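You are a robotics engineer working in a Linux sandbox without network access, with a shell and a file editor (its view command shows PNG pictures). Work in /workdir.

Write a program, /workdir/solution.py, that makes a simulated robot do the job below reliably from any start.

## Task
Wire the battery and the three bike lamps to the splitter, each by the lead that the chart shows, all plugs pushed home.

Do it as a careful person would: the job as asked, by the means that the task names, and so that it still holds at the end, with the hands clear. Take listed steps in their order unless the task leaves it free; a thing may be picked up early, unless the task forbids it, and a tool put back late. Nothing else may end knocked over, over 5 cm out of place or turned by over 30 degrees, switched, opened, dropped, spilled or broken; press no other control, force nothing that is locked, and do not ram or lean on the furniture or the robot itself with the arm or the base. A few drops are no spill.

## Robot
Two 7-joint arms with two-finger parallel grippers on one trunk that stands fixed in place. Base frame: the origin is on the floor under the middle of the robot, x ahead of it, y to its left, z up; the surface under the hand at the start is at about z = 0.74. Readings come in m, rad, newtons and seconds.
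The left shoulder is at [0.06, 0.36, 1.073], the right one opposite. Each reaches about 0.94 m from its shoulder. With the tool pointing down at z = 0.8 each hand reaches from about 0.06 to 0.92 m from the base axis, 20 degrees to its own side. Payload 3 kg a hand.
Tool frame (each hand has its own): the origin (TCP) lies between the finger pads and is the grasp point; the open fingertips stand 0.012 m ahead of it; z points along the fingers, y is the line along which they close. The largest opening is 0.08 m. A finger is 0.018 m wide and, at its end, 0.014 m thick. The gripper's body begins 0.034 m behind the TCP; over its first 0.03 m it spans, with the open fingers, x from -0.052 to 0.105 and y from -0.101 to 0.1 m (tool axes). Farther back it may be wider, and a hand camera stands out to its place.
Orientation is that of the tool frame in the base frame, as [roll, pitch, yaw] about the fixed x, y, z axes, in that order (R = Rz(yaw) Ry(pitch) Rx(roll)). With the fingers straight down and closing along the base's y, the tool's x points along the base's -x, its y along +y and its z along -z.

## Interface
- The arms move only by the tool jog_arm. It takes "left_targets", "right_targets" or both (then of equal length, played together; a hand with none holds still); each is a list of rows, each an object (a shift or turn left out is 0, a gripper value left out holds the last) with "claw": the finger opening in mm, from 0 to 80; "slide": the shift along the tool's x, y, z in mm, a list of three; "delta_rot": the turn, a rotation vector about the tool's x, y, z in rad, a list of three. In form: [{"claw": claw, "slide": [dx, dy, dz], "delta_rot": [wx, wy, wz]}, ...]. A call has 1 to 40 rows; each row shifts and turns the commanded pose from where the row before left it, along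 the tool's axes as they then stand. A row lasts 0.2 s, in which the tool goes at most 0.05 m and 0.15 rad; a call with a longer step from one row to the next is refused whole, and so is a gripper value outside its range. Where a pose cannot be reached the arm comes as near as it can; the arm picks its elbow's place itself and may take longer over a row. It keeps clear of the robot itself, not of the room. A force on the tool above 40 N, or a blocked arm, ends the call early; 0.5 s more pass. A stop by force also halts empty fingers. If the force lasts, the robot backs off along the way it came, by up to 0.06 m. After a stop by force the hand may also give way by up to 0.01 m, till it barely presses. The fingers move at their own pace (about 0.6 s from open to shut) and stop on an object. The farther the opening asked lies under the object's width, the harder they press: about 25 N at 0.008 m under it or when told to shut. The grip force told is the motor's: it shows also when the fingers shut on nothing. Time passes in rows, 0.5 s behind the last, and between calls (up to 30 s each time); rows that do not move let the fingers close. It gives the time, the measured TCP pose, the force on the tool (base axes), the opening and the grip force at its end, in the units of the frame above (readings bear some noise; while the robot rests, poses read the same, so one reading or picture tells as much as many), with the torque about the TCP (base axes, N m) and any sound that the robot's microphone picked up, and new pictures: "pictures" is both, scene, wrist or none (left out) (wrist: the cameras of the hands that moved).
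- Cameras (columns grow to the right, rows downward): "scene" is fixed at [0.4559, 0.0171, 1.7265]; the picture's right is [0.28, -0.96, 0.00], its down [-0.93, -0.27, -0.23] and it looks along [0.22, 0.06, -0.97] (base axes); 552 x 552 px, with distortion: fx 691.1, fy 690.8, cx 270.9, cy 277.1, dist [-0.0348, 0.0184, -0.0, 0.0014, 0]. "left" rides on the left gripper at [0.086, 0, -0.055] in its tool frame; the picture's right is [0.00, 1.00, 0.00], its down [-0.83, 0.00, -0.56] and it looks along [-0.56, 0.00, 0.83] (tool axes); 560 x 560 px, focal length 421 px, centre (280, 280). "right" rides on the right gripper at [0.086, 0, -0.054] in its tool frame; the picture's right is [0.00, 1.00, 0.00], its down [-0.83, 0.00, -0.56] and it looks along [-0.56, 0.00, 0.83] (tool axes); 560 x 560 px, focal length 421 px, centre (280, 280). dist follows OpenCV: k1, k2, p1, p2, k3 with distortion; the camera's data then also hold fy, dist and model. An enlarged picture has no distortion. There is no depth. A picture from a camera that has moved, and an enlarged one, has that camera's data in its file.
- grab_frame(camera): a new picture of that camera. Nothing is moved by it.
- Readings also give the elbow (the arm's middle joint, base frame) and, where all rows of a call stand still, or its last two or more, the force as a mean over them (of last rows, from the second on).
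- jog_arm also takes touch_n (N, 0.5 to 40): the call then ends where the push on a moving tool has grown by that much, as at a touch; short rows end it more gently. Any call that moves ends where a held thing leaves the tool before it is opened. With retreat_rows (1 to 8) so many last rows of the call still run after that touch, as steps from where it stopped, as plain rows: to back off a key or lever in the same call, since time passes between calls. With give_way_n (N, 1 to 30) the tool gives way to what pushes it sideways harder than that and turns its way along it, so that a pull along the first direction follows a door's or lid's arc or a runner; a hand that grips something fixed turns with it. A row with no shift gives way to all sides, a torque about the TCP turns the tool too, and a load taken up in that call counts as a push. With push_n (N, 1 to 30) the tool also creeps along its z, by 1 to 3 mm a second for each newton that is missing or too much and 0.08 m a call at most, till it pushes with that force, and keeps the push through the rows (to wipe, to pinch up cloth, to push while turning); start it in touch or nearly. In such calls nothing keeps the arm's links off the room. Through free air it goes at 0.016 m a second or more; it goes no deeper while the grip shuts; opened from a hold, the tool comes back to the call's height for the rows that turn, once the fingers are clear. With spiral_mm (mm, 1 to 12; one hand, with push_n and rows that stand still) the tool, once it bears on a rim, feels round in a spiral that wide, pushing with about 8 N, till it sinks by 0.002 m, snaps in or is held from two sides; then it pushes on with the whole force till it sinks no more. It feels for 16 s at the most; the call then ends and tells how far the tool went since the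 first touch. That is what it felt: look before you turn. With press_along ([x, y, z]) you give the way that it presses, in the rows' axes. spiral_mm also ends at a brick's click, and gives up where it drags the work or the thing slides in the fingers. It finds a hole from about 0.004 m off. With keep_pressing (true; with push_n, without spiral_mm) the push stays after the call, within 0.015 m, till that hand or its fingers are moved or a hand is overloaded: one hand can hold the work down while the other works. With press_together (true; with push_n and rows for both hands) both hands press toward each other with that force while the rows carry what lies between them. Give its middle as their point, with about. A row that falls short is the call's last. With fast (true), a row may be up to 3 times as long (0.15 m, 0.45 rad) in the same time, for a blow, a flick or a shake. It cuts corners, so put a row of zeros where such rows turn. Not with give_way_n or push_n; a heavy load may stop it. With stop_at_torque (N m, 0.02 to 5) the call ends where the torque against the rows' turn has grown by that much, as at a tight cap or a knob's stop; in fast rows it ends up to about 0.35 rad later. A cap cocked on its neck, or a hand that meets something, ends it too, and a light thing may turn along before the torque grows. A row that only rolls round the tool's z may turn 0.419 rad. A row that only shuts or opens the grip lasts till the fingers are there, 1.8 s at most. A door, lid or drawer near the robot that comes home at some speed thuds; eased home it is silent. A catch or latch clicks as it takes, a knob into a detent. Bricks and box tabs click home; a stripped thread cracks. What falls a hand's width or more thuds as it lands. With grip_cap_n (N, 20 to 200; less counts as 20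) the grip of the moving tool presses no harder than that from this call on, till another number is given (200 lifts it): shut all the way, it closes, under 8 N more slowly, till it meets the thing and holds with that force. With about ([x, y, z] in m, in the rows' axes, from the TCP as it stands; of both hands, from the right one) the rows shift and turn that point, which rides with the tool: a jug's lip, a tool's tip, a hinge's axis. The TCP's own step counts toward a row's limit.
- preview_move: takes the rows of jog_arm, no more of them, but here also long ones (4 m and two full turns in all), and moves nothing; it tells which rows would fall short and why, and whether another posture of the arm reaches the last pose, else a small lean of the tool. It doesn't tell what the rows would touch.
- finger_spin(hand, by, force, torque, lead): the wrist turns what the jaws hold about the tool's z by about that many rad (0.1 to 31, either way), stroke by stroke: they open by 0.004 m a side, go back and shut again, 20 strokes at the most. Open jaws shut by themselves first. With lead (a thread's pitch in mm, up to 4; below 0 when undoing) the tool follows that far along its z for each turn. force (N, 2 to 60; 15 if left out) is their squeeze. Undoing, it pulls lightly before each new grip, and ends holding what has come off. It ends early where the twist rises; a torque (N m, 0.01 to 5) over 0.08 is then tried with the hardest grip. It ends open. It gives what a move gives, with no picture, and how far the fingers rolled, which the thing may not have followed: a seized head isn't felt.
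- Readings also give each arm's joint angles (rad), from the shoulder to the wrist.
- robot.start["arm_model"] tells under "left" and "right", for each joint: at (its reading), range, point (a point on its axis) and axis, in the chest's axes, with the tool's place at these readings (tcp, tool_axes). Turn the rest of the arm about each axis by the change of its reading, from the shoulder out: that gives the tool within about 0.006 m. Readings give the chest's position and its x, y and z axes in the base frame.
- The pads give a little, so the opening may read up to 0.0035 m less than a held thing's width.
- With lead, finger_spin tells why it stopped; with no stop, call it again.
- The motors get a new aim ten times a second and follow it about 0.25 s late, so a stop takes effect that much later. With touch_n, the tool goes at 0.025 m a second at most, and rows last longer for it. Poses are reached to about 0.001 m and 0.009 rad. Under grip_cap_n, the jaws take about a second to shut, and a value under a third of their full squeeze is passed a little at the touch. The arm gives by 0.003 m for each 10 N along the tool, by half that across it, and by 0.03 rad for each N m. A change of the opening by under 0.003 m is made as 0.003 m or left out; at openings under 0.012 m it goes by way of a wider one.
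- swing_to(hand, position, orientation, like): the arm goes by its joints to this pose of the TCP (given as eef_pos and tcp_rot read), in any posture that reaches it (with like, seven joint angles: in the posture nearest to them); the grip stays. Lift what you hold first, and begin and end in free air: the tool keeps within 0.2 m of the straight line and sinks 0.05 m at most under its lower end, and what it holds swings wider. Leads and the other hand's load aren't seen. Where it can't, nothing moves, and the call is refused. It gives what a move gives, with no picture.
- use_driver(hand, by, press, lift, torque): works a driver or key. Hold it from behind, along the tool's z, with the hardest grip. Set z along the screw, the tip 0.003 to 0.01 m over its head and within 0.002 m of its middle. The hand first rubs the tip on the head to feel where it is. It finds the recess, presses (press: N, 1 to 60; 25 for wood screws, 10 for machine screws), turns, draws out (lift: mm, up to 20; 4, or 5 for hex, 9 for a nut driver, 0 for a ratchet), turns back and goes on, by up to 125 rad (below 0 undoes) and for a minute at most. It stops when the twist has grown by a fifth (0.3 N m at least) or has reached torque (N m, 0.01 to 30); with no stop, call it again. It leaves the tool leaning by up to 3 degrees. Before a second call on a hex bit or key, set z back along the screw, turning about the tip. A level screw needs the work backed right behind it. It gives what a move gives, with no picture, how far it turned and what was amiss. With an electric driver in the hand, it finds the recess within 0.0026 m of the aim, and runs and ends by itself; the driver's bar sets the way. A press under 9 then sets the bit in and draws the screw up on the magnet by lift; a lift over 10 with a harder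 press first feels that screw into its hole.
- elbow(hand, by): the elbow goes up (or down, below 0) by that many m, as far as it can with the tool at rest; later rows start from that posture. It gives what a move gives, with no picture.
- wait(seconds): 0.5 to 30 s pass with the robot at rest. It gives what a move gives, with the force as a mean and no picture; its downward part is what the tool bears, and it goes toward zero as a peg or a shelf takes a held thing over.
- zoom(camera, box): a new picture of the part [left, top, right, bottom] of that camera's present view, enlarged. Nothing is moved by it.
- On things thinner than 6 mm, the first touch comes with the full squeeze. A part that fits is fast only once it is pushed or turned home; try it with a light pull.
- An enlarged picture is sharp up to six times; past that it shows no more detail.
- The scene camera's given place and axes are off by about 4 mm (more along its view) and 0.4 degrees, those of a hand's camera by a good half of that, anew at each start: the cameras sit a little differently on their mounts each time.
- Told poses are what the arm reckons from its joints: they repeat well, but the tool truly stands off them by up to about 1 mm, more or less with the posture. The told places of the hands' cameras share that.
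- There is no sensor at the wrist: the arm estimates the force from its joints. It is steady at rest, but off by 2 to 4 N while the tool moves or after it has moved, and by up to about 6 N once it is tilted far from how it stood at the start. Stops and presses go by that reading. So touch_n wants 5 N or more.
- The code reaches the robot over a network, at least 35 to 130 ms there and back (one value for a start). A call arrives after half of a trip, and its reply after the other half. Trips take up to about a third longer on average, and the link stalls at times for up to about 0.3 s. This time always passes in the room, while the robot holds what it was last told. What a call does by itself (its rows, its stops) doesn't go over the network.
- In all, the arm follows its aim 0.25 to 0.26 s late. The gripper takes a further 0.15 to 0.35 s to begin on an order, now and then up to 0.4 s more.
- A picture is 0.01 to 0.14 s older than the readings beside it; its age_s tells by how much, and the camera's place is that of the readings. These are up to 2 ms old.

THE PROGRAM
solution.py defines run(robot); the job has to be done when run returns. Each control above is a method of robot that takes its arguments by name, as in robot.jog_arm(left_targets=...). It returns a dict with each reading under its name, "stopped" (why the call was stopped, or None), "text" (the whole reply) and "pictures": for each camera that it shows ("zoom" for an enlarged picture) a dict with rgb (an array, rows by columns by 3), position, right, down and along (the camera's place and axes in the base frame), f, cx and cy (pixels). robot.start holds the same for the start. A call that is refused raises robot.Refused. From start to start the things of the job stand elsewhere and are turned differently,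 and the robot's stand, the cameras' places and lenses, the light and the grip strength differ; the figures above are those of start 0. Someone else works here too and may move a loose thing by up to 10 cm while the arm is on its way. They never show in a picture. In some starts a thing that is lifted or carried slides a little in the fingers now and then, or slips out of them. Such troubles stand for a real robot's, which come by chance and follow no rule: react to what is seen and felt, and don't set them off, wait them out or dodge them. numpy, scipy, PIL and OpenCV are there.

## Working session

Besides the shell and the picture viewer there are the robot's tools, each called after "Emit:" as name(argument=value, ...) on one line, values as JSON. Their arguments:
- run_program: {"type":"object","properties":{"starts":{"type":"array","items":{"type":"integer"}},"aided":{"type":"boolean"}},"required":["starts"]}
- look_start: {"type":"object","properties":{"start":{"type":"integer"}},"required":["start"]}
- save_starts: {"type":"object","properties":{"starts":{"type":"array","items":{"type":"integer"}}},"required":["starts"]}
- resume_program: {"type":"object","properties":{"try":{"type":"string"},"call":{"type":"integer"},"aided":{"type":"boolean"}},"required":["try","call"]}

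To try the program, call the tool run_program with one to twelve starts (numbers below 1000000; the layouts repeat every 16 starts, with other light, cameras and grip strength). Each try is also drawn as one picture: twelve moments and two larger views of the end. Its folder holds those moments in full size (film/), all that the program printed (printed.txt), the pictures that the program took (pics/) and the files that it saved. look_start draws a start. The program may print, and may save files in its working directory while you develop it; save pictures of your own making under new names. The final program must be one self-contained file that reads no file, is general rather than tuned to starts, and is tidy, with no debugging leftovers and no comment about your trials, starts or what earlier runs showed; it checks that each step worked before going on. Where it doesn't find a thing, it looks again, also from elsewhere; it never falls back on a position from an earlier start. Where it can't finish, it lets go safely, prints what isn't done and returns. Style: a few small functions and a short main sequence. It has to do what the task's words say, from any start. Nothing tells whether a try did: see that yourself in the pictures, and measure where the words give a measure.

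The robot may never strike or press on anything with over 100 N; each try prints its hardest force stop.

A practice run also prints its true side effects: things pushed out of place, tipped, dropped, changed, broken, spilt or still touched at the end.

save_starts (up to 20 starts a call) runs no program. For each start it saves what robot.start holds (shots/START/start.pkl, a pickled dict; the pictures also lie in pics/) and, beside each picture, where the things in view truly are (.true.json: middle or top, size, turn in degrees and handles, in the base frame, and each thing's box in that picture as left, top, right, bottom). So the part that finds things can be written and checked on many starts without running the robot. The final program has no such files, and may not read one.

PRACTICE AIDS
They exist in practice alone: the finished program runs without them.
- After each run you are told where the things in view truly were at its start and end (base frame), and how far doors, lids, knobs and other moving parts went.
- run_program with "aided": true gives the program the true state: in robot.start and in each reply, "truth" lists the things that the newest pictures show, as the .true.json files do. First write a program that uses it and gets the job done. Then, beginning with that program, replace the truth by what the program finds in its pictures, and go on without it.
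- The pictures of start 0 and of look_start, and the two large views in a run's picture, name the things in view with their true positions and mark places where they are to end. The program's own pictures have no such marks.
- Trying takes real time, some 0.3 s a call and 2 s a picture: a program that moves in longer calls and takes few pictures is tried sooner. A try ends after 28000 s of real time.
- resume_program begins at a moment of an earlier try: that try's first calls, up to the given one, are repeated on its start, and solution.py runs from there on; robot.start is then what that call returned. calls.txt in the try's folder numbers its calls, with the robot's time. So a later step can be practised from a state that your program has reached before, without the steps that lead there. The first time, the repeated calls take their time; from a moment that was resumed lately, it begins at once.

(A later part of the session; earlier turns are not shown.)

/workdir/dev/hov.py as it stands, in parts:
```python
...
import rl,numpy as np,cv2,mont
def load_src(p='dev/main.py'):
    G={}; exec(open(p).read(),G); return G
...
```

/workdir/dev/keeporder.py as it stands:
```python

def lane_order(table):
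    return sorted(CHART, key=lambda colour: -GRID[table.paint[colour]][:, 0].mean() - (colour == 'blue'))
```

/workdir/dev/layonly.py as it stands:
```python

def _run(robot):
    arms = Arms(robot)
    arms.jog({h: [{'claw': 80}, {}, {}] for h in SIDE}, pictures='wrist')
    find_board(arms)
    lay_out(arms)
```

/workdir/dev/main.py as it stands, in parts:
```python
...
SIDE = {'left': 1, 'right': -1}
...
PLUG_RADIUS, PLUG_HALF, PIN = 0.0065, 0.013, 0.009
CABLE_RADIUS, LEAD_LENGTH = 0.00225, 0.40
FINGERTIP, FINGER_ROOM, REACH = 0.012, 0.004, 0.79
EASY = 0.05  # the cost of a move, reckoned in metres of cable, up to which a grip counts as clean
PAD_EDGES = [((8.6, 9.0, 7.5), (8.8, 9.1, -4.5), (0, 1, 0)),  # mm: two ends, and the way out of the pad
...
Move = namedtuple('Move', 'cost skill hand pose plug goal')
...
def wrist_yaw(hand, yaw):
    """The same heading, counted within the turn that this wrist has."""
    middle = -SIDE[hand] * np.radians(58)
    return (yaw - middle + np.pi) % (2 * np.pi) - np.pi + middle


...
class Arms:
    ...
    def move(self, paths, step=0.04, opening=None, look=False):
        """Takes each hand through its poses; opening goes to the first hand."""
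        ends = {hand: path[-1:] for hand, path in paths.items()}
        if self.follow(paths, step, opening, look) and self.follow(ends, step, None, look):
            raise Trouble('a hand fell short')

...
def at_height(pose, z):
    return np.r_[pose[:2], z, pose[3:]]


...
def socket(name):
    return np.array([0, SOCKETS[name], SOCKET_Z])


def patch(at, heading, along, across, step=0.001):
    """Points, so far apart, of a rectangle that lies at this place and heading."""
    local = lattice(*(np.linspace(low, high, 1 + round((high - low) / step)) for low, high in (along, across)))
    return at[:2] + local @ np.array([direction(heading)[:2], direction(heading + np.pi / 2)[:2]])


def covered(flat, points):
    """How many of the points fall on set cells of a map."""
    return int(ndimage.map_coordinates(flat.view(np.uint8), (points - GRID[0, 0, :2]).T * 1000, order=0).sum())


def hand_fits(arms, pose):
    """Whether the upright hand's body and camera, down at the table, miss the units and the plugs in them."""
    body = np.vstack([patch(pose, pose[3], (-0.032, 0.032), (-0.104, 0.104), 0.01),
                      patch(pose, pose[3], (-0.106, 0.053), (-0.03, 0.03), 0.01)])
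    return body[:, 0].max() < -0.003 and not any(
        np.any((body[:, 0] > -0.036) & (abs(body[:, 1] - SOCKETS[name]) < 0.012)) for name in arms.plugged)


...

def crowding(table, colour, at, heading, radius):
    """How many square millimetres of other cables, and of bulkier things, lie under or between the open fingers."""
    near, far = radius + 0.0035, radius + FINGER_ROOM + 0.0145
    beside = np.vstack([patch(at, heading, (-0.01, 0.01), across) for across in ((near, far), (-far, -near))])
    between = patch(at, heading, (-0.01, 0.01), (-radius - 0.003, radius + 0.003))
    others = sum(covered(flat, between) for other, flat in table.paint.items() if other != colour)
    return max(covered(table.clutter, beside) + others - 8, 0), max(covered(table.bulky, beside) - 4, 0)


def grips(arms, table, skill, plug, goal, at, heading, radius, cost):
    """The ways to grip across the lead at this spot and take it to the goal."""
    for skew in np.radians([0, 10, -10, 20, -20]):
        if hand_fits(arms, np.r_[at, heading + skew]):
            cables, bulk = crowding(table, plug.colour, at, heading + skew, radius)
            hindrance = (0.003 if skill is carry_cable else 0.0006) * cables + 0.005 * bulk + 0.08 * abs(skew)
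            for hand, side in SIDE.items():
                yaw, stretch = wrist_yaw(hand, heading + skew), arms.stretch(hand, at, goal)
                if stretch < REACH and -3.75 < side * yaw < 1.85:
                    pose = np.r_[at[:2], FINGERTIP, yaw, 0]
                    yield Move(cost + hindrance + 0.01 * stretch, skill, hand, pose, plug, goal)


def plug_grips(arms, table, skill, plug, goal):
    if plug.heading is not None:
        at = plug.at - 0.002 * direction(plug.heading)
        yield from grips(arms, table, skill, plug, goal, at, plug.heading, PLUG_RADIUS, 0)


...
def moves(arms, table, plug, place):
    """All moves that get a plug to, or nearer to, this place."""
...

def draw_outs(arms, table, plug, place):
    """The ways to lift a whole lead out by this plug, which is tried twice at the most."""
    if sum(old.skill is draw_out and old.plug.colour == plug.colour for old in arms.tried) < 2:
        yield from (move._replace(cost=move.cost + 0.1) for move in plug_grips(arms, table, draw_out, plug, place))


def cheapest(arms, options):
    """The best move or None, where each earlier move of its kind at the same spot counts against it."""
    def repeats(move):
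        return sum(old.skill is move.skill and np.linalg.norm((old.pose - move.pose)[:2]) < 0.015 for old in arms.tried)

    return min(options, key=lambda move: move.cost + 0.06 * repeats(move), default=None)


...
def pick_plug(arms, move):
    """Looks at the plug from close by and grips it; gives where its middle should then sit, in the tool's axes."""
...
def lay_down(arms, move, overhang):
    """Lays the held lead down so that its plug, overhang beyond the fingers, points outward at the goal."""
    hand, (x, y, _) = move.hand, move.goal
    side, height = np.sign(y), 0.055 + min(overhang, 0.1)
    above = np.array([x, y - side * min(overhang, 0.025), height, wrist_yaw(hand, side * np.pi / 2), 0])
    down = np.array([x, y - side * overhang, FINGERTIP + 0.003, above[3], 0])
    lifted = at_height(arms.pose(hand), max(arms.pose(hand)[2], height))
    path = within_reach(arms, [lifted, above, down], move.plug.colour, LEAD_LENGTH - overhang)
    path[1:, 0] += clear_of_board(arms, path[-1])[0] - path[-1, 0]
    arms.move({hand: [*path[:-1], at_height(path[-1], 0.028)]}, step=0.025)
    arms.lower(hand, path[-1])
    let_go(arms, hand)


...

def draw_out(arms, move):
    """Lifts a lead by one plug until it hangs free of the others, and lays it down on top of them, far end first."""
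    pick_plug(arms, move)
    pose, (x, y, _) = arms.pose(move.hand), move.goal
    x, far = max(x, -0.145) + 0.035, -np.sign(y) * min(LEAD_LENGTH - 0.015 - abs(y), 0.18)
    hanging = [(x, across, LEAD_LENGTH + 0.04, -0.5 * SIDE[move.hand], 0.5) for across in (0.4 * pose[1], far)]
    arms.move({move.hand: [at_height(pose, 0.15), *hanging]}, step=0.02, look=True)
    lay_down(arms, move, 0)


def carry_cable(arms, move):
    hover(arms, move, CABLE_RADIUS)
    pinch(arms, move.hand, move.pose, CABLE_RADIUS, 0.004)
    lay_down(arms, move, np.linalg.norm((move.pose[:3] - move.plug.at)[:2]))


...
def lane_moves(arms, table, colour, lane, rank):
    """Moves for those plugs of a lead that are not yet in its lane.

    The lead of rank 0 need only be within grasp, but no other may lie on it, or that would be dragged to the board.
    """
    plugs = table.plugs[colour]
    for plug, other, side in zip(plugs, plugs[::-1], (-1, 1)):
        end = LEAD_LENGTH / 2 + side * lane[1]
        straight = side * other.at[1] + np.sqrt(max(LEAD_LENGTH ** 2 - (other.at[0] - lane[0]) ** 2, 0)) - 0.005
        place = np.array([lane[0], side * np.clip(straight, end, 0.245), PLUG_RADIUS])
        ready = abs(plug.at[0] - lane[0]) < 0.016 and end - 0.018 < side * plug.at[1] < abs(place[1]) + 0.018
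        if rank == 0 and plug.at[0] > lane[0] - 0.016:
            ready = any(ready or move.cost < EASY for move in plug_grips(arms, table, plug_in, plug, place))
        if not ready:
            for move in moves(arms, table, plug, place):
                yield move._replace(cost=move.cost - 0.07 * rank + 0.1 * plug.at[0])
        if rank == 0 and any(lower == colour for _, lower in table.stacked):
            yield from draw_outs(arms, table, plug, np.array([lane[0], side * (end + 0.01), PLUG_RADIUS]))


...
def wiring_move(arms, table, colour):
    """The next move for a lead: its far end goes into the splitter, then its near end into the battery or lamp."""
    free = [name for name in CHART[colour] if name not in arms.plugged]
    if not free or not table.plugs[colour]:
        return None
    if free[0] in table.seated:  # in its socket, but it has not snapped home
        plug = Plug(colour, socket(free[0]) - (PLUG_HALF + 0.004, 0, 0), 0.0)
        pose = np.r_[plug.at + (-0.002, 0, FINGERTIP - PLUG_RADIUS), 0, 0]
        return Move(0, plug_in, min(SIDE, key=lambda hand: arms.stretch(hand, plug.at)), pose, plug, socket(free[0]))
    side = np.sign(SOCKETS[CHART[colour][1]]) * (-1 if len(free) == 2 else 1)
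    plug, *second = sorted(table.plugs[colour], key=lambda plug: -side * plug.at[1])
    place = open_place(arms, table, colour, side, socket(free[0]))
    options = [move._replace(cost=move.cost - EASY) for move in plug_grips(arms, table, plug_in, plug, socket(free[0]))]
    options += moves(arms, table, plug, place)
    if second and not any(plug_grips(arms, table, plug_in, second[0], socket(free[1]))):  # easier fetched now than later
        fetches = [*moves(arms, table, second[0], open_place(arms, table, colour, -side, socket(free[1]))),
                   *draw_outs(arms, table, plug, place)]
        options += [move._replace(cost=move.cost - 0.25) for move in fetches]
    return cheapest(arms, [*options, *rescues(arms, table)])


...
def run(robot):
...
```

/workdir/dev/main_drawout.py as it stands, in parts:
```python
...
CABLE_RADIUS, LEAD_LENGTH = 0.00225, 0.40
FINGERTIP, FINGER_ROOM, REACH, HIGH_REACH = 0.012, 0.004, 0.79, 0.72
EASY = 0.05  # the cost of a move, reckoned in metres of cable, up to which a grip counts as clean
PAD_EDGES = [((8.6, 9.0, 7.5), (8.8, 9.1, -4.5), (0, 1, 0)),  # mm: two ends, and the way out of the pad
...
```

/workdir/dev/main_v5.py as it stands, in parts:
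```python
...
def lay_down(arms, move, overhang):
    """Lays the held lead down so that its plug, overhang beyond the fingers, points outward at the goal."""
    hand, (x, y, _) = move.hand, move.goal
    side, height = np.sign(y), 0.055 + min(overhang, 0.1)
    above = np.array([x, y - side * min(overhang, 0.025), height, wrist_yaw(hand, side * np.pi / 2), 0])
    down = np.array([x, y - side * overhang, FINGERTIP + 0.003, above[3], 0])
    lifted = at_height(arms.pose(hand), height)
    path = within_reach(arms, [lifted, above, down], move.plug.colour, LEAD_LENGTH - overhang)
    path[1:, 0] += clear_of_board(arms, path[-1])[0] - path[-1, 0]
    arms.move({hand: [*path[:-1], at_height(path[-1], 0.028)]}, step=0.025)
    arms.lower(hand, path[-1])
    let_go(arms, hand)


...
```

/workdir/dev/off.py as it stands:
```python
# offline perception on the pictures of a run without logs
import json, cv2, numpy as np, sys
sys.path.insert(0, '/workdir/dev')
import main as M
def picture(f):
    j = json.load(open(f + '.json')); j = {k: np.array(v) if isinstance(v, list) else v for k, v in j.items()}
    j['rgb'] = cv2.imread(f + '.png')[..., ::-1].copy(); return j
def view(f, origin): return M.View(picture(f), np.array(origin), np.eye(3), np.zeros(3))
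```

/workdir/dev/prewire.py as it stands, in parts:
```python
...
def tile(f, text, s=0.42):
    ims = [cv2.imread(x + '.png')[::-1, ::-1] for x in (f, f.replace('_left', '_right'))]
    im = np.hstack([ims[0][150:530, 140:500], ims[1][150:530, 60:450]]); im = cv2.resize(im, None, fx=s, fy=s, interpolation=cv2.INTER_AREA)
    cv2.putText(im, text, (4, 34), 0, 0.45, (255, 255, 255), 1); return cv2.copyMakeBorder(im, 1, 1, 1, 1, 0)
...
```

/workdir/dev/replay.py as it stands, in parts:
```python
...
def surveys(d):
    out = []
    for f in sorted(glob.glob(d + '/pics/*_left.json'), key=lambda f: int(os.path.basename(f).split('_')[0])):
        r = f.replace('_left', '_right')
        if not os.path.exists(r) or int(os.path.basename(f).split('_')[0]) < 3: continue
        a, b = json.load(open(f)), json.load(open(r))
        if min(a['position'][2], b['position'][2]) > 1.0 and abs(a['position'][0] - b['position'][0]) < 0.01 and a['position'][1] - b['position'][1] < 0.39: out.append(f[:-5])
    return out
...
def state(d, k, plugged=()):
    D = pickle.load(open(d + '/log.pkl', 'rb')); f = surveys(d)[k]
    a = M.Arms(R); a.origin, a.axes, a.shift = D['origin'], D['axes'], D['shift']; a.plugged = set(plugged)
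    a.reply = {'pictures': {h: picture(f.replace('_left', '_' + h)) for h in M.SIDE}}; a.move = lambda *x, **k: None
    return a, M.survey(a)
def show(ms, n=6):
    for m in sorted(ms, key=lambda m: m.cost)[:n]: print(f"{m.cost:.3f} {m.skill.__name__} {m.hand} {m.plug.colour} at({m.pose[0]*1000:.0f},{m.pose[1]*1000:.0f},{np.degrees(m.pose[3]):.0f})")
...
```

View /tmp/m.png

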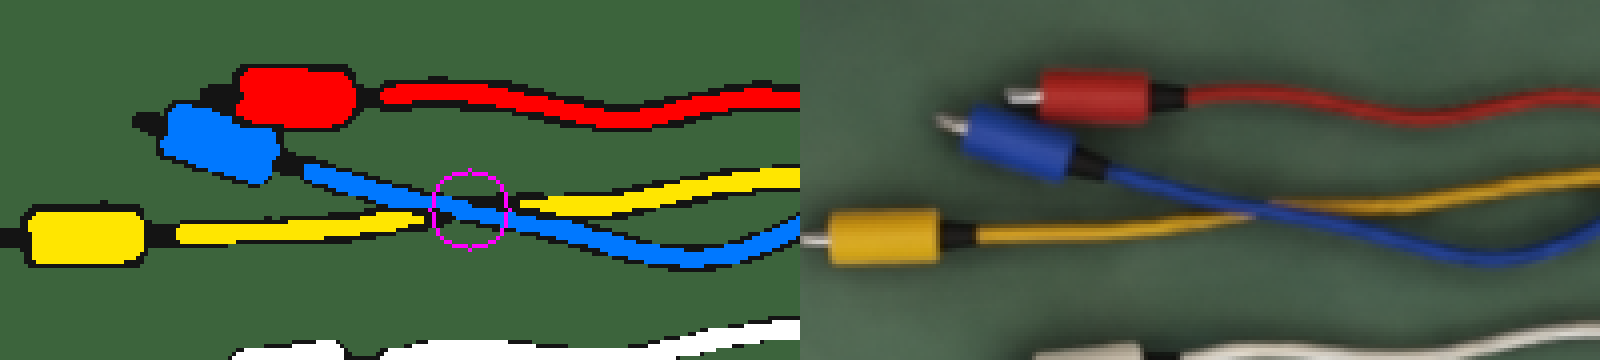

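```bash
cd /workdir && python - <<'EOF'
s = open('dev/main.py').read()
def rep(a, b):
    global s
    assert s.count(a) == 1, (s.count(a), a)
    s = s.replace(a, b)
rep('''    """How many square millimetres of other cables, and of bulkier things, lie under or between the open fingers."""
''', '''    """How many square millimetres of other cables, and of bulkier things, lie under or between the open fingers.

    A cable that shows in line with the grip counts too, for it may run on unseen beneath this lead.
    """
''')
rep("    between = patch(at, heading, (-0.01, 0.01), (-radius - 0.003, radius + 0.003))\n",
    "    between = patch(at, heading, (-0.028, 0.028), (-radius - 0.003, radius + 0.003))\n")
rep('''                    pose = np.r_[at[:2], FINGERTIP, yaw, 0]
                    yield Move(cost + hindrance + 0.01 * stretch, skill, hand, pose, plug, goal)
''', '''                    turn = (0 if skill is plug_in else wrist_yaw(hand, np.sign(goal[1]) * np.pi / 2)) - yaw
                    looping = 0.4 * (abs(turn) > 3.5)  # the long way round twists a loop into the lead
                    pose = np.r_[at[:2], FINGERTIP, yaw, 0]
                    yield Move(cost + hindrance + looping + 0.01 * stretch, skill, hand, pose, plug, goal)
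''')
rep('''    plugs = table.plugs[colour]
    for plug, other, side in zip(plugs, plugs[::-1], (-1, 1)):''', '''    plugs, stubborn = table.plugs[colour], sum(old.plug.colour == colour for old in arms.tried) > 5
    for plug, other, side in zip(plugs, plugs[::-1], (-1, 1)):''')
rep("        if rank == 0 and plug.at[0] > lane[0] - 0.016:\n", "        if (rank == 0 or stubborn) and plug.at[0] > lane[0] - 0.016:\n")
rep('''    The lead of rank 0 need only be within grasp, but no other may lie on it, or that would be dragged to the board.
''', '''    The lead of rank 0, or one that will not lie straight, need only be within grasp. No other may lie on the lead
    of rank 0, for it would be dragged along to the board.
''')
rep('''    if second and not any(plug_grips(arms, table, plug_in, second[0], socket(free[1]))):  # easier fetched now than later
''', '''    if second and not any(plug_grips(arms, table, plug_in, second[0], socket(free[1]))):  # best fetched beforehand
''')
rep("    arms.move({move.hand: [at_height(pose, 0.15), *hanging]}, step=0.02, look=True)\n", "    arms.move({move.hand: [at_height(pose, 0.15), *hanging]}, step=0.02)\n")
open('dev/main.py', 'w').write(s)
EOF
awk 'length>120{print FILENAME": "FNR": "$0}' dev/main.py
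python - <<'EOF'
import sys; sys.path.insert(0, '/workdir/dev')
from replay import *
import main_v5 as V5
for d, k, c, i in (('053_start114', 4, 'blue', 1), ('053_start114', 6, 'blue', 0), ('052_start115', 11, 'yellow', 0), ('052_start114', 8, 'red', 1), ('052_start114', 9, 'red', 1), ('052_start114', 12, 'blue', 1)):
    a, t = state('/workdir/runs/' + d, k); p = t.plugs[c][i]; print(d, k, p)
    show(M.moves(a, t, p, np.array([-0.121, 0.224 * (2 * i - 1), 0.0065])), 3)
EOF
```

```text
dev/main.py: 750:         note('pushed', force, (arms.pose(hand) - ready) * 1000, 'snap' in arms.reply['text'], str(arms.reply['stopped'])[30:70])
053_start114 4 Plug(colour='blue', at=array([-0.16664243,  0.19460781,  0.0065    ]), heading=np.float64(1.268393052954106))
0.193 carry_cable left blue at(-183,132,76)
0.195 carry_cable right blue at(-183,132,76)
0.210 carry_cable left blue at(-183,132,66)
053_start114 6 Plug(colour='blue', at=array([-0.13047527, -0.12431041,  0.0065    ]), heading=np.float64(3.779200489117739))
0.074 carry_cable left blue at(-102,-102,-138)
0.099 carry_plug left blue at(-129,-123,-153)
0.103 carry_plug left blue at(-129,-123,-143)
052_start115 11 Plug(colour='yellow', at=array([-0.1246336 , -0.15964878,  0.0065    ]), heading=np.float64(4.666059058235004))
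0.108 carry_plug right yellow at(-125,-158,-83)
0.110 carry_plug left yellow at(-125,-158,-83)
0.113 carry_plug right yellow at(-125,-158,-93)
052_start114 8 Plug(colour='red', at=array([-0.12280352,  0.15949476,  0.0065    ]), heading=np.float64(1.6702341364568711))
0.167 carry_cable left red at(-121,28,86)
0.168 carry_cable right red at(-121,28,86)
0.173 carry_plug left red at(-123,158,96)
052_start114 9 Plug(colour='red', at=array([-0.17186152,  0.17783865,  0.0065    ]), heading=np.float64(1.8280728674757718))
0.152 carry_cable left red at(-158,116,88)
0.154 carry_cable right red at(-158,116,88)
0.157 carry_cable left red at(-158,117,89)
052_start114 12 Plug(colour='blue', at=array([-0.15314142,  0.17997429,  0.0065    ]), heading=np.float64(1.5521571024102019))
0.326 carry_cable left blue at(-123,-108,80)
0.326 carry_cable left blue at(-123,-108,80)
0.326 carry_cable right blue at(-123,-108,80)
```

```bash
cd /workdir && python - <<'EOF'
s = open('dev/main.py').read()
def rep(a, b):
    global s
    assert s.count(a) == 1, (s.count(a), a)
    s = s.replace(a, b)
a, b = s.index('def crowding('), s.index('def plug_grips(')
s = s[:a] + '''def crowding(table, at, heading, radius):
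    """How many square millimetres of cables, and of bulkier things, lie under the open fingers."""
    near, far = radius + 0.0035, radius + FINGER_ROOM + 0.0145
    beside = np.vstack([patch(at, heading, (-0.01, 0.01), across) for across in ((near, far), (-far, -near))])
    return covered(table.clutter, beside), covered(table.bulky, beside)


def in_line(table, colour, at, heading, radius):
    """How many square millimetres of other leads show in line with this spot, and so may run on unseen beneath it."""
    strip = patch(at, heading, (-0.028, 0.028), (-radius - 0.003, radius + 0.003))
    return sum(covered(flat, strip) for other, flat in table.paint.items() if other != colour)


def grips(arms, table, skill, plug, goal, at, heading, radius, cost):
    """The ways to grip across the lead at this spot and take it to the goal."""
    beneath, weight = in_line(table, plug.colour, at, heading, radius), 0.004 if skill is carry_cable else 0.0006
    for skew in np.radians([0, 10, -10, 20, -20]):
        if hand_fits(arms, np.r_[at, heading + skew]):
            cables, bulk = crowding(table, at, heading + skew, radius)
            hindrance = weight * max(cables + beneath - 8, 0) + 0.005 * max(bulk - 4, 0) + 0.08 * abs(skew)
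            for hand, side in SIDE.items():
                yaw, stretch = wrist_yaw(hand, heading + skew), arms.stretch(hand, at, goal)
                if stretch < REACH and -3.75 < side * yaw < 1.85:
                    turn = (0 if skill is plug_in else wrist_yaw(hand, np.sign(goal[1]) * np.pi / 2)) - yaw
                    looping = 0.4 * (abs(turn) > 3.5)  # the long way round twists a loop into the lead
                    pose = np.r_[at[:2], FINGERTIP, yaw, 0]
                    yield Move(cost + hindrance + looping + 0.01 * stretch, skill, hand, pose, plug, goal)


''' + s[b:]
rep("move.cost + 0.1) for move in plug_grips(arms, table, draw_out", "move.cost + 0.13) for move in plug_grips(arms, table, draw_out")
rep('''        if rank == 0 and any(lower == colour for _, lower in table.stacked):
            yield from draw_outs(arms, table, plug, np.array([lane[0], side * (end + 0.01), PLUG_RADIUS]))
''', '''        if rank == 0 and (not ready or any(lower == colour for _, lower in table.stacked)):
            yield from draw_outs(arms, table, other, np.array([lane[0], side * (end - LEAD_LENGTH), PLUG_RADIUS]))
''')
open('dev/main.py', 'w').write(s)
EOF
awk 'length>120{print FILENAME": "FNR": "$0}' dev/main.py; sed -n '/^def lane_moves/,/^def lane_order/p' dev/main.py
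cat dev/main.py dev/dbg.py dev/layonly.py dev/keeporder.py > solution.py; python -m py_compile solution.py
```

```text
dev/main.py: 752:         note('pushed', force, (arms.pose(hand) - ready) * 1000, 'snap' in arms.reply['text'], str(arms.reply['stopped'])[30:70])
def lane_moves(arms, table, colour, lane, rank):
    """Moves for those plugs of a lead that are not yet in its lane.

    The lead of rank 0, or one that will not lie straight, need only be within grasp. No other may lie on the lead
    of rank 0, for it would be dragged along to the board.
    """
    plugs, stubborn = table.plugs[colour], sum(old.plug.colour == colour for old in arms.tried) > 5
    for plug, other, side in zip(plugs, plugs[::-1], (-1, 1)):
        end = LEAD_LENGTH / 2 + side * lane[1]
        straight = side * other.at[1] + np.sqrt(max(LEAD_LENGTH ** 2 - (other.at[0] - lane[0]) ** 2, 0)) - 0.005
        place = np.array([lane[0], side * np.clip(straight, end, 0.245), PLUG_RADIUS])
        ready = abs(plug.at[0] - lane[0]) < 0.016 and end - 0.018 < side * plug.at[1] < abs(place[1]) + 0.018
        if (rank == 0 or stubborn) and plug.at[0] > lane[0] - 0.016:
            ready = any(ready or move.cost < EASY for move in plug_grips(arms, table, plug_in, plug, place))
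        if not ready:
            for move in moves(arms, table, plug, place):
                yield move._replace(cost=move.cost - 0.07 * rank + 0.1 * plug.at[0])
        if rank == 0 and (not ready or any(lower == colour for _, lower in table.stacked)):
            yield from draw_outs(arms, table, other, np.array([lane[0], side * (end - LEAD_LENGTH), PLUG_RADIUS]))


def lane_order(table):
```

Emit:
resume_program(try="052_start115", call=134)

```text
start 115: the program ran to its end; ended at 439 s after 39 calls; force stops 0; side effects: none; picture: runs/054_start115/film.png
truly, at the start (base frame, m): blue lead middle [0.586, -0.015, 0.743]; blue plug middle [0.592, 0.187, 0.746], turned -2.0 degrees; blue plug middle [0.578, -0.217, 0.746], turned 178.0 degrees; red lead middle [0.548, 0.081, 0.744]; red plug middle [0.572, 0.281, 0.746], turned -1.0 degrees; red plug middle [0.526, -0.12, 0.746], turned 177.0 degrees; white lead middle [0.473, -0.035, 0.743]; white plug middle [0.508, 0.163, 0.746], turned -10.0 degrees; white plug middle [0.438, -0.234, 0.746], turned 170.0 degrees; yellow lead middle [0.551, 0.077, 0.743]; yellow plug middle [0.513, 0.274, 0.746], turned 1.0 degrees; yellow plug middle [0.595, -0.12, 0.747], turned -172.0 degrees; pedal platform middle [0.627, 0.46, 0.81], turned -90.0 degrees; wiring chart middle [0.806, 0.037, 0.873], turned -94.0 degrees; spindle nut middle [0.544, 0.49, 0.763], turned -90.0 degrees
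truly, at the end (base frame, m): blue lead middle [0.455, 0.066, 0.748]; blue plug middle [0.497, 0.258, 0.747], turned 173.0 degrees; blue plug middle [0.5, -0.102, 0.747], turned 51.0 degrees; red lead middle [0.424, 0.053, 0.743]; red plug middle [0.423, 0.255, 0.747], turned 0.0 degrees; red plug middle [0.419, -0.148, 0.747], turned 176.0 degrees; white lead middle [0.393, 0.004, 0.743]; white plug middle [0.388, 0.205, 0.747], turned -1.0 degrees; white plug middle [0.393, -0.198, 0.747], turned -179.0 degrees; yellow lead middle [0.451, 0.007, 0.744]; yellow plug middle [0.46, 0.208, 0.747], turned 180.0 degrees; yellow plug middle [0.459, -0.194, 0.747], turned -2.0 degrees; pedal platform middle [0.627, 0.46, 0.81], turned -90.0 degrees; spindle nut middle [0.544, 0.49, 0.763], turned -90.0 degrees; wiring chart middle [0.806, 0.037, 0.873], turned -94.0 degrees
```

Emit:
resume_program(try="052_start185", call=110)

```text
start 185: the program ran to its end; ended at 340 s after 23 calls; force stops 0; side effects: none; picture: runs/055_start185/film.png
truly, at the start (base frame, m): blue lead middle [0.584, -0.057, 0.743]; blue plug middle [0.566, 0.143, 0.747], turned 17.0 degrees; blue plug middle [0.581, -0.258, 0.746], turned -178.0 degrees; red lead middle [0.575, 0.049, 0.744]; red plug middle [0.583, 0.25, 0.746], turned 0.0 degrees; red plug middle [0.548, -0.15, 0.746], turned 166.0 degrees; white lead middle [0.495, -0.089, 0.743]; white plug middle [0.527, 0.11, 0.746], turned -15.0 degrees; white plug middle [0.478, -0.29, 0.746], turned 175.0 degrees; yellow lead middle [0.488, 0.03, 0.743]; yellow plug middle [0.52, 0.229, 0.747], turned -9.0 degrees; yellow plug middle [0.457, -0.17, 0.747], turned 171.0 degrees; pedal platform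 middle [0.627, 0.41, 0.81], turned -90.0 degrees; spindle nut middle [0.544, 0.44, 0.763], turned -90.0 degrees; wiring chart middle [0.801, -0.035, 0.873], turned -86.0 degrees
truly, at the end (base frame, m): blue lead middle [0.473, -0.04, 0.746]; blue plug middle [0.492, 0.161, 0.747], turned 173.0 degrees; blue plug middle [0.495, -0.237, 0.747], turned 17.0 degrees; red lead middle [0.468, -0.001, 0.744]; red plug middle [0.464, 0.201, 0.747], turned -179.0 degrees; red plug middle [0.46, -0.202, 0.747], turned -5.0 degrees; white lead middle [0.425, -0.046, 0.743]; white plug middle [0.421, 0.155, 0.747], turned 1.0 degrees; white plug middle [0.425, -0.248, 0.747], turned 178.0 degrees; yellow lead middle [0.391, 0.001, 0.743]; yellow plug middle [0.387, 0.203, 0.747], turned 0.0 degrees; yellow plug middle [0.391, -0.2, 0.747], turned 179.0 degrees; pedal platform middle [0.627, 0.41, 0.81], turned -90.0 degrees; wiring chart middle [0.801, -0.035, 0.873], turned -86.0 degrees
```

Emit:
resume_program(try="033_start82", call=150)

```text
start 82: the program ran to its end; ended at 647 s after 106 calls; force stops 0; side effects: none; picture: runs/056_start82/film.png
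truly, at the start (base frame, m): blue lead middle [0.577, -0.024, 0.744]; blue plug middle [0.57, 0.178, 0.747], turned 1.0 degrees; blue plug middle [0.58, -0.226, 0.746], turned -179.0 degrees; red lead middle [0.563, 0.044, 0.743]; red plug middle [0.595, 0.243, 0.746], turned -8.0 degrees; red plug middle [0.534, -0.156, 0.746], turned 171.0 degrees; white lead middle [0.482, -0.076, 0.744]; white plug middle [0.442, 0.12, 0.746], turned 7.0 degrees; white plug middle [0.518, -0.274, 0.746], turned -170.0 degrees; yellow lead middle [0.496, 0.033, 0.743]; yellow plug middle [0.507, 0.235, 0.746], turned -5.0 degrees; yellow plug middle [0.473, -0.167, 0.746], turned 172.0 degrees; pedal platform middle [0.627, 0.41, 0.81], turned -90.0 degrees; spindle nut middle [0.544, 0.44, 0.763], turned -90.0 degrees; wiring chart middle [0.831, 0.003, 0.873], turned -91.0 degrees
truly, at the end (base frame, m): blue lead middle [0.5, 0.005, 0.745]; blue plug middle [0.488, 0.202, 0.747], turned -153.0 degrees; blue plug middle [0.491, -0.196, 0.747], turned -4.0 degrees; red lead middle [0.461, -0.043, 0.743]; red plug middle [0.456, 0.154, 0.747], turned -16.0 degrees; red plug middle [0.453, -0.24, 0.747], turned 170.0 degrees; white lead middle [0.391, -0.042, 0.743]; white plug middle [0.386, 0.159, 0.747], turned 6.0 degrees; white plug middle [0.383, -0.243, 0.747], turned 179.0 degrees; yellow lead middle [0.422, -0.002, 0.745]; yellow plug middle [0.426, 0.197, 0.747], turned 172.0 degrees; yellow plug middle [0.42, -0.202, 0.747], turned -3.0 degrees; pedal platform middle [0.627, 0.41, 0.81], turned -90.0 degrees; wiring chart middle [0.831, 0.003, 0.873], turned -91.0 degrees
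```

Emit:
resume_program(try="052_start114", call=99)

```text
start 114: the program ran to its end; ended at 304 s after 24 calls; force stops 0; side effects: none; picture: runs/057_start114/film.png
truly, at the start (base frame, m): blue lead middle [0.577, -0.023, 0.744]; blue plug middle [0.57, 0.179, 0.747], turned 1.0 degrees; blue plug middle [0.58, -0.225, 0.746], turned -179.0 degrees; red lead middle [0.563, 0.044, 0.743]; red plug middle [0.595, 0.243, 0.746], turned -8.0 degrees; red plug middle [0.535, -0.156, 0.746], turned 171.0 degrees; white lead middle [0.482, -0.076, 0.744]; white plug middle [0.442, 0.12, 0.746], turned 7.0 degrees; white plug middle [0.518, -0.274, 0.746], turned -170.0 degrees; yellow lead middle [0.496, 0.034, 0.743]; yellow plug middle [0.507, 0.235, 0.746], turned -5.0 degrees; yellow plug middle [0.473, -0.167, 0.746], turned 172.0 degrees; pedal platform middle [0.627, 0.41, 0.81], turned -90.0 degrees; wiring chart middle [0.831, 0.003, 0.873], turned -91.0 degrees; spindle nut middle [0.544, 0.44, 0.763], turned -90.0 degrees
truly, at the end (base frame, m): blue lead middle [0.489, -0.001, 0.743]; blue plug middle [0.492, 0.201, 0.747], turned -3.0 degrees; blue plug middle [0.488, -0.202, 0.747], turned 179.0 degrees; red lead middle [0.464, -0.053, 0.743]; red plug middle [0.443, 0.147, 0.747], turned 13.0 degrees; red plug middle [0.457, -0.254, 0.747], turned 173.0 degrees; white lead middle [0.392, -0.046, 0.743]; white plug middle [0.387, 0.155, 0.747], turned 7.0 degrees; white plug middle [0.386, -0.247, 0.747], turned -180.0 degrees; yellow lead middle [0.428, 0.004, 0.743]; yellow plug middle [0.421, 0.205, 0.747], turned 2.0 degrees; yellow plug middle [0.423, -0.198, 0.747], turned 175.0 degrees; pedal platform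 middle [0.627, 0.41, 0.81], turned -90.0 degrees; wiring chart middle [0.831, 0.003, 0.873], turned -91.0 degrees
```

```bash
cd /workdir; cat > dev/strip.py <<'EOF'
# the surveys of several logged runs, each labelled with the move that follows it: run[:from:to] ...
import sys, re; sys.path.insert(0, 'dev')
from replay import surveys
from prewire import tile
import cv2, numpy as np
T = []
for arg in sys.argv[1:]:
    d, *r = arg.split(':'); lines = open(d + '/notes.txt').read().splitlines(); lab = []
    for l in lines:
        w = l.split()
        if len(w) < 3: continue
        if w[2] == 'look': lab.append('again')
        elif w[2] == 'map': lab.append(f"{w[3]} " + ' '.join(x for x in w if '>' in x))
        elif w[2] == 'move': lab[-1] += f"|{w[3]} {w[4]} {w[6].split(',')[0][0]} {w[5][2:]} {w[7][2:]}"
        elif w[2] == 'trouble': lab[-1] += ' !'
    S = surveys(d)[-len(lab):] if lab else []
    sel = list(zip(S, lab))[slice(*map(int, r)) if r else slice(None)]
    for f, l in sel:
        t = tile(f, '', 0.42); a, _, b = l.partition('|')
        cv2.putText(t, d.split('start')[1] + ': ' + a, (4, 30), 0, 0.42, (255, 255, 255), 1); cv2.putText(t, b, (4, 156), 0, 0.42, (255, 255, 255), 1); T.append(t)
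while len(T) % 6: T.append(T[0] * 0)
cv2.imwrite('/tmp/m.png', np.vstack([np.hstack(T[i:i + 6]) for i in range(0, len(T), 6)]))
EOF
python dev/strip.py runs/054_start115 runs/055_start185 runs/056_start82 runs/057_start114
```

```text
(no output)
```

View /tmp/m.png

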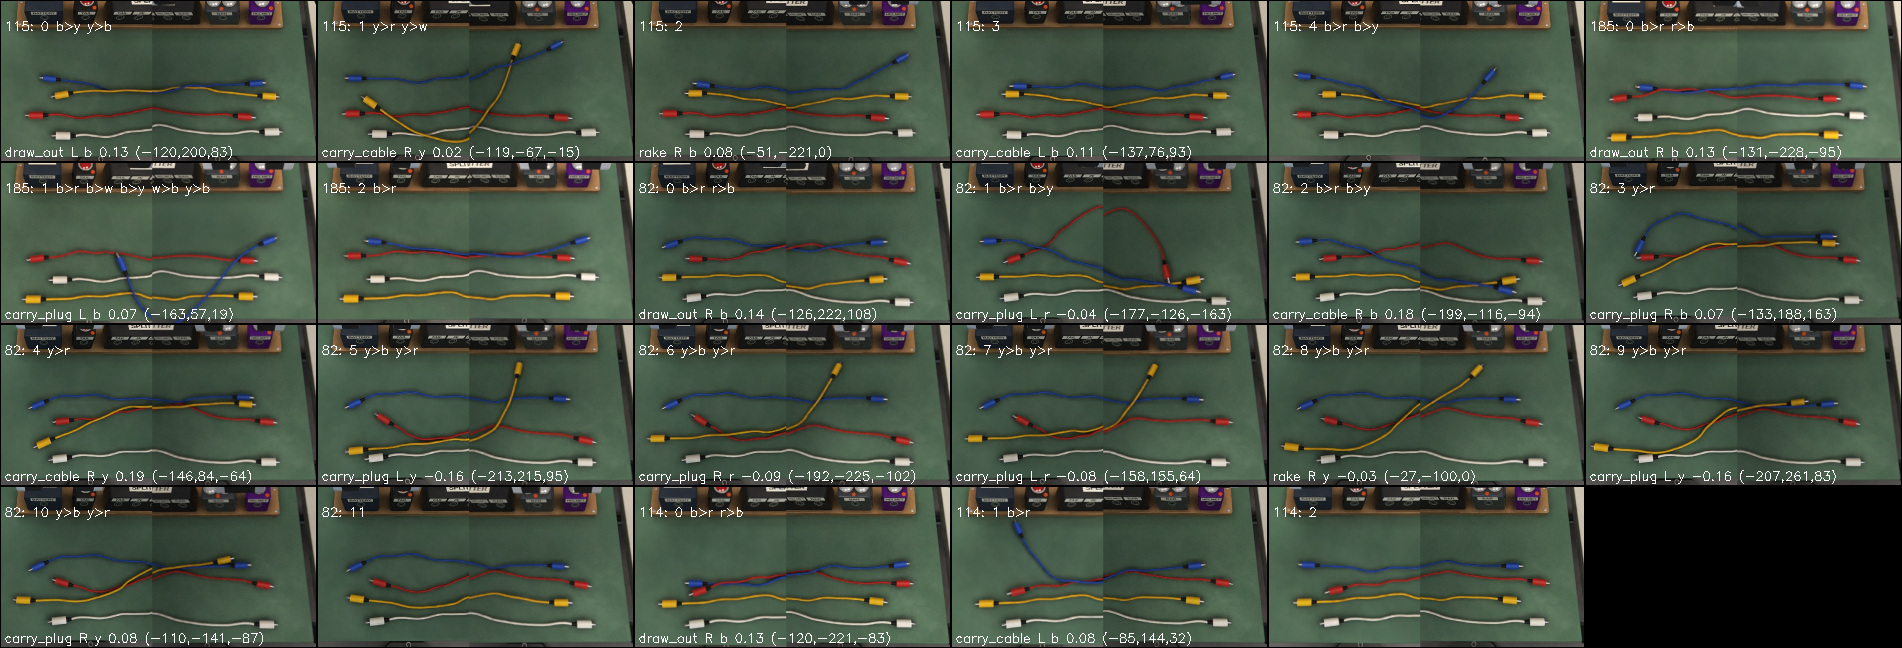

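```bash
cd /workdir && python - <<'EOF'
s = open('dev/main.py').read()
def rep(a, b):
    global s
    assert s.count(a) == 1, (s.count(a), a)
    s = s.replace(a, b)
rep("FINGERTIP, FINGER_ROOM, REACH = 0.012, 0.004, 0.79\n", "FINGERTIP, FINGER_ROOM, REACH, HIGH_REACH = 0.012, 0.004, 0.79, 0.72\n")
a, b = s.index('def draw_outs('), s.index('def cheapest(')
s = s[:a] + '''def draw_outs(arms, table, plug):
    """The ways to lift a whole lead out by this plug, which is tried twice at the most."""
    place = np.array([-0.135 if arms.plugged else -0.115, np.sign(plug.at[1]) * 0.23, PLUG_RADIUS])
    if sum(old.skill is draw_out and old.plug.colour == plug.colour for old in arms.tried) < 2:
        for move in plug_grips(arms, table, draw_out, plug, place):
            if arms.stretch(move.hand, *hanging_path(move)[:2, :3]) < HIGH_REACH:
                yield move._replace(cost=move.cost + 0.13)


''' + s[b:]
a, b = s.index('def draw_out('), s.index('def carry_cable(')
s = s[:a] + '''def hanging_path(move):
    """The poses in which a lead hangs free, is borne to the far end of its lane, and is paid out nearly taut."""
    x, y, _ = move.goal
    side = np.sign(y)
    return np.array([(x, y - side * back, z, wrist_yaw(move.hand, side * np.pi / 2), 0)
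                     for back, z in ((0.15, 0.42), (0.35, 0.41), (0.24, 0.31), (0.11, 0.2), (0.03, 0.1))])


def draw_out(arms, move):
    """Lifts a lead by one plug until it hangs free of the others, and lays it down on top of them, far end first."""
    pick_plug(arms, move)
    arms.move({move.hand: [at_height(arms.pose(move.hand), 0.15), *hanging_path(move)]}, step=0.02)
    lay_down(arms, move, 0)


''' + s[b:]
rep("draw_outs(arms, table, other, np.array([lane[0], side * (end - LEAD_LENGTH), PLUG_RADIUS]))", "draw_outs(arms, table, other)")
rep("*draw_outs(arms, table, plug, place)]", "*draw_outs(arms, table, plug)]")
rep("    lifted = at_height(arms.pose(hand), max(arms.pose(hand)[2], height))\n", "    lifted = at_height(arms.pose(hand), height)\n")
open('dev/main.py', 'w').write(s)
EOF
cat dev/main.py dev/dbg.py dev/layonly.py dev/keeporder.py > solution.py; python -m py_compile solution.py
```

```text
(no output)
```

Emit:
resume_program(try="052_start115", call=134)

```text
start 115: the program ran to its end; ended at 523 s after 78 calls; force stops 0; side effects: none; picture: runs/058_start115/film.png
truly, at the start (base frame, m): blue lead middle [0.586, -0.015, 0.743]; blue plug middle [0.592, 0.187, 0.746], turned -2.0 degrees; blue plug middle [0.578, -0.217, 0.746], turned 178.0 degrees; red lead middle [0.548, 0.081, 0.744]; red plug middle [0.572, 0.281, 0.746], turned -1.0 degrees; red plug middle [0.526, -0.12, 0.746], turned 177.0 degrees; white lead middle [0.473, -0.035, 0.743]; white plug middle [0.508, 0.163, 0.746], turned -10.0 degrees; white plug middle [0.438, -0.234, 0.746], turned 170.0 degrees; yellow lead middle [0.551, 0.077, 0.743]; yellow plug middle [0.513, 0.274, 0.746], turned 1.0 degrees; yellow plug middle [0.595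, -0.12, 0.747], turned -172.0 degrees; pedal platform middle [0.627, 0.46, 0.81], turned -90.0 degrees; wiring chart middle [0.806, 0.037, 0.873], turned -94.0 degrees; spindle nut middle [0.544, 0.49, 0.763], turned -90.0 degrees
truly, at the end (base frame, m): blue lead middle [0.489, 0.055, 0.744]; blue plug middle [0.495, 0.255, 0.748], turned -1.0 degrees; blue plug middle [0.491, -0.147, 0.746], turned 179.0 degrees; red lead middle [0.406, 0.056, 0.743]; red plug middle [0.415, 0.257, 0.747], turned -6.0 degrees; red plug middle [0.415, -0.145, 0.746], turned -175.0 degrees; white lead middle [0.39, 0.004, 0.743]; white plug middle [0.388, 0.205, 0.747], turned -1.0 degrees; white plug middle [0.392, -0.197, 0.747], turned -175.0 degrees; yellow lead middle [0.465, 0.007, 0.743]; yellow plug middle [0.46, 0.207, 0.747], turned 3.0 degrees; yellow plug middle [0.454, -0.194, 0.747], turned 179.0 degrees; pedal platform middle [0.627, 0.46, 0.81], turned -90.0 degrees; spindle nut middle [0.544, 0.49, 0.763], turned -90.0 degrees; wiring chart middle [0.806, 0.037, 0.873], turned -94.0 degrees
```

Emit:
resume_program(try="052_start185", call=110)

```text
start 185: the program ran to its end; ended at 337 s after 20 calls; force stops 0; side effects: none; picture: runs/059_start185/film.png
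truly, at the start (base frame, m): blue lead middle [0.584, -0.057, 0.743]; blue plug middle [0.566, 0.143, 0.747], turned 17.0 degrees; blue plug middle [0.581, -0.258, 0.746], turned -178.0 degrees; red lead middle [0.575, 0.049, 0.744]; red plug middle [0.583, 0.25, 0.746], turned 0.0 degrees; red plug middle [0.548, -0.15, 0.746], turned 166.0 degrees; white lead middle [0.495, -0.089, 0.743]; white plug middle [0.527, 0.11, 0.746], turned -15.0 degrees; white plug middle [0.478, -0.29, 0.746], turned 175.0 degrees; yellow lead middle [0.488, 0.03, 0.743]; yellow plug middle [0.52, 0.229, 0.747], turned -9.0 degrees; yellow plug middle [0.457, -0.17, 0.747], turned 171.0 degrees; pedal platform middle [0.627, 0.41, 0.81], turned -90.0 degrees; spindle nut middle [0.544, 0.44, 0.763], turned -90.0 degrees; wiring chart middle [0.801, -0.035, 0.873], turned -86.0 degrees
truly, at the end (base frame, m): blue lead middle [0.493, -0.048, 0.744]; blue plug middle [0.496, 0.153, 0.747], turned 175.0 degrees; blue plug middle [0.497, -0.248, 0.747], turned -9.0 degrees; red lead middle [0.481, -0.006, 0.744]; red plug middle [0.468, 0.194, 0.747], turned -170.0 degrees; red plug middle [0.459, -0.205, 0.747], turned -12.0 degrees; white lead middle [0.426, -0.046, 0.743]; white plug middle [0.421, 0.155, 0.746], turned 0.0 degrees; white plug middle [0.425, -0.248, 0.747], turned 178.0 degrees; yellow lead middle [0.391, 0.001, 0.743]; yellow plug middle [0.387, 0.203, 0.747], turned 0.0 degrees; yellow plug middle [0.391, -0.2, 0.747], turned 179.0 degrees; pedal platform middle [0.627, 0.41, 0.81], turned -90.0 degrees; wiring chart middle [0.801, -0.035, 0.873], turned -86.0 degrees
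```

Emit:
resume_program(try="033_start82", call=150)

```text
start 82: the program ran to its end; ended at 519 s after 60 calls; force stops 0; side effects: none; picture: runs/060_start82/film.png
truly, at the start (base frame, m): blue lead middle [0.577, -0.024, 0.744]; blue plug middle [0.57, 0.178, 0.747], turned 1.0 degrees; blue plug middle [0.58, -0.226, 0.746], turned -179.0 degrees; red lead middle [0.563, 0.044, 0.743]; red plug middle [0.595, 0.243, 0.746], turned -8.0 degrees; red plug middle [0.534, -0.156, 0.746], turned 171.0 degrees; white lead middle [0.482, -0.076, 0.744]; white plug middle [0.442, 0.12, 0.746], turned 7.0 degrees; white plug middle [0.518, -0.274, 0.746], turned -170.0 degrees; yellow lead middle [0.496, 0.033, 0.743]; yellow plug middle [0.507, 0.235, 0.746], turned -5.0 degrees; yellow plug middle [0.473, -0.167, 0.746], turned 172.0 degrees; pedal platform middle [0.627, 0.41, 0.81], turned -90.0 degrees; spindle nut middle [0.544, 0.44, 0.763], turned -90.0 degrees; wiring chart middle [0.831, 0.003, 0.873], turned -91.0 degrees
truly, at the end (base frame, m): blue lead middle [0.499, 0.007, 0.745]; blue plug middle [0.494, 0.205, 0.746], turned -19.0 degrees; blue plug middle [0.489, -0.193, 0.747], turned 178.0 degrees; red lead middle [0.48, -0.042, 0.743]; red plug middle [0.466, 0.154, 0.747], turned -6.0 degrees; red plug middle [0.458, -0.236, 0.747], turned 170.0 degrees; white lead middle [0.391, -0.042, 0.743]; white plug middle [0.387, 0.159, 0.747], turned 6.0 degrees; white plug middle [0.383, -0.243, 0.747], turned 179.0 degrees; yellow lead middle [0.419, 0.004, 0.743]; yellow plug middle [0.422, 0.205, 0.747], turned 0.0 degrees; yellow plug middle [0.422, -0.197, 0.746], turned -175.0 degrees; pedal platform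 middle [0.627, 0.41, 0.81], turned -90.0 degrees; wiring chart middle [0.831, 0.003, 0.873], turned -91.0 degrees
```

Emit:
resume_program(try="052_start114", call=99)

```text
start 114: the program ran to its end; ended at 340 s after 41 calls; force stops 0; side effects: none; picture: runs/061_start114/film.png
truly, at the start (base frame, m): blue lead middle [0.577, -0.023, 0.744]; blue plug middle [0.57, 0.179, 0.747], turned 1.0 degrees; blue plug middle [0.58, -0.225, 0.746], turned -179.0 degrees; red lead middle [0.563, 0.044, 0.743]; red plug middle [0.595, 0.243, 0.746], turned -8.0 degrees; red plug middle [0.535, -0.156, 0.746], turned 171.0 degrees; white lead middle [0.482, -0.076, 0.744]; white plug middle [0.442, 0.12, 0.746], turned 7.0 degrees; white plug middle [0.518, -0.274, 0.746], turned -170.0 degrees; yellow lead middle [0.496, 0.034, 0.743]; yellow plug middle [0.507, 0.235, 0.746], turned -5.0 degrees; yellow plug middle [0.473, -0.167, 0.746], turned 172.0 degrees; pedal platform middle [0.627, 0.41, 0.81], turned -90.0 degrees; wiring chart middle [0.831, 0.003, 0.873], turned -91.0 degrees; spindle nut middle [0.544, 0.44, 0.763], turned -90.0 degrees
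truly, at the end (base frame, m): blue lead middle [0.494, -0.002, 0.745]; blue plug middle [0.486, 0.201, 0.747], turned -3.0 degrees; blue plug middle [0.5, -0.202, 0.746], turned -162.0 degrees; red lead middle [0.471, -0.05, 0.745]; red plug middle [0.469, 0.15, 0.747], turned -176.0 degrees; red plug middle [0.458, -0.252, 0.747], turned -1.0 degrees; white lead middle [0.392, -0.046, 0.743]; white plug middle [0.387, 0.155, 0.747], turned 7.0 degrees; white plug middle [0.386, -0.247, 0.747], turned -180.0 degrees; yellow lead middle [0.427, 0.004, 0.743]; yellow plug middle [0.421, 0.206, 0.747], turned 2.0 degrees; yellow plug middle [0.423, -0.198, 0.746], turned 175.0 degrees; pedal platform middle [0.627, 0.41, 0.81], turned -90.0 degrees; wiring chart middle [0.831, 0.003, 0.873], turned -91.0 degrees
```

Emit:
resume_program(try="052_start114", call=109)

```text
start 114: the program ran to its end; ended at 405 s after 54 calls; force stops 0; side effects: none; picture: runs/062_start114/film.png
truly, at the start (base frame, m): blue lead middle [0.577, -0.023, 0.744]; blue plug middle [0.57, 0.179, 0.747], turned 1.0 degrees; blue plug middle [0.58, -0.225, 0.746], turned -179.0 degrees; red lead middle [0.563, 0.044, 0.743]; red plug middle [0.595, 0.243, 0.746], turned -8.0 degrees; red plug middle [0.535, -0.156, 0.746], turned 171.0 degrees; white lead middle [0.482, -0.076, 0.744]; white plug middle [0.442, 0.12, 0.746], turned 7.0 degrees; white plug middle [0.518, -0.274, 0.746], turned -170.0 degrees; yellow lead middle [0.496, 0.034, 0.743]; yellow plug middle [0.507, 0.235, 0.746], turned -5.0 degrees; yellow plug middle [0.473, -0.167, 0.746], turned 172.0 degrees; pedal platform middle [0.627, 0.41, 0.81], turned -90.0 degrees; wiring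 chart middle [0.831, 0.003, 0.873], turned -91.0 degrees; spindle nut middle [0.544, 0.44, 0.763], turned -90.0 degrees
truly, at the end (base frame, m): blue lead middle [0.517, 0.012, 0.744]; blue plug middle [0.497, 0.209, 0.747], turned 18.0 degrees; blue plug middle [0.486, -0.18, 0.747], turned 156.0 degrees; red lead middle [0.446, -0.045, 0.747]; red plug middle [0.456, 0.155, 0.746], turned -178.0 degrees; red plug middle [0.457, -0.243, 0.747], turned 13.0 degrees; white lead middle [0.392, -0.046, 0.743]; white plug middle [0.387, 0.155, 0.747], turned 7.0 degrees; white plug middle [0.386, -0.247, 0.747], turned 180.0 degrees; yellow lead middle [0.429, 0.004, 0.743]; yellow plug middle [0.421, 0.205, 0.747], turned 5.0 degrees; yellow plug middle [0.423, -0.198, 0.747], turned 175.0 degrees; pedal platform middle [0.627, 0.41, 0.81], turned -90.0 degrees; wiring chart middle [0.831, 0.003, 0.873], turned -91.0 degrees
```

```bash
cd /workdir; python dev/strip.py runs/058_* runs/059_* runs/060_* runs/061_* runs/062_*
```

```text
(no output)
```

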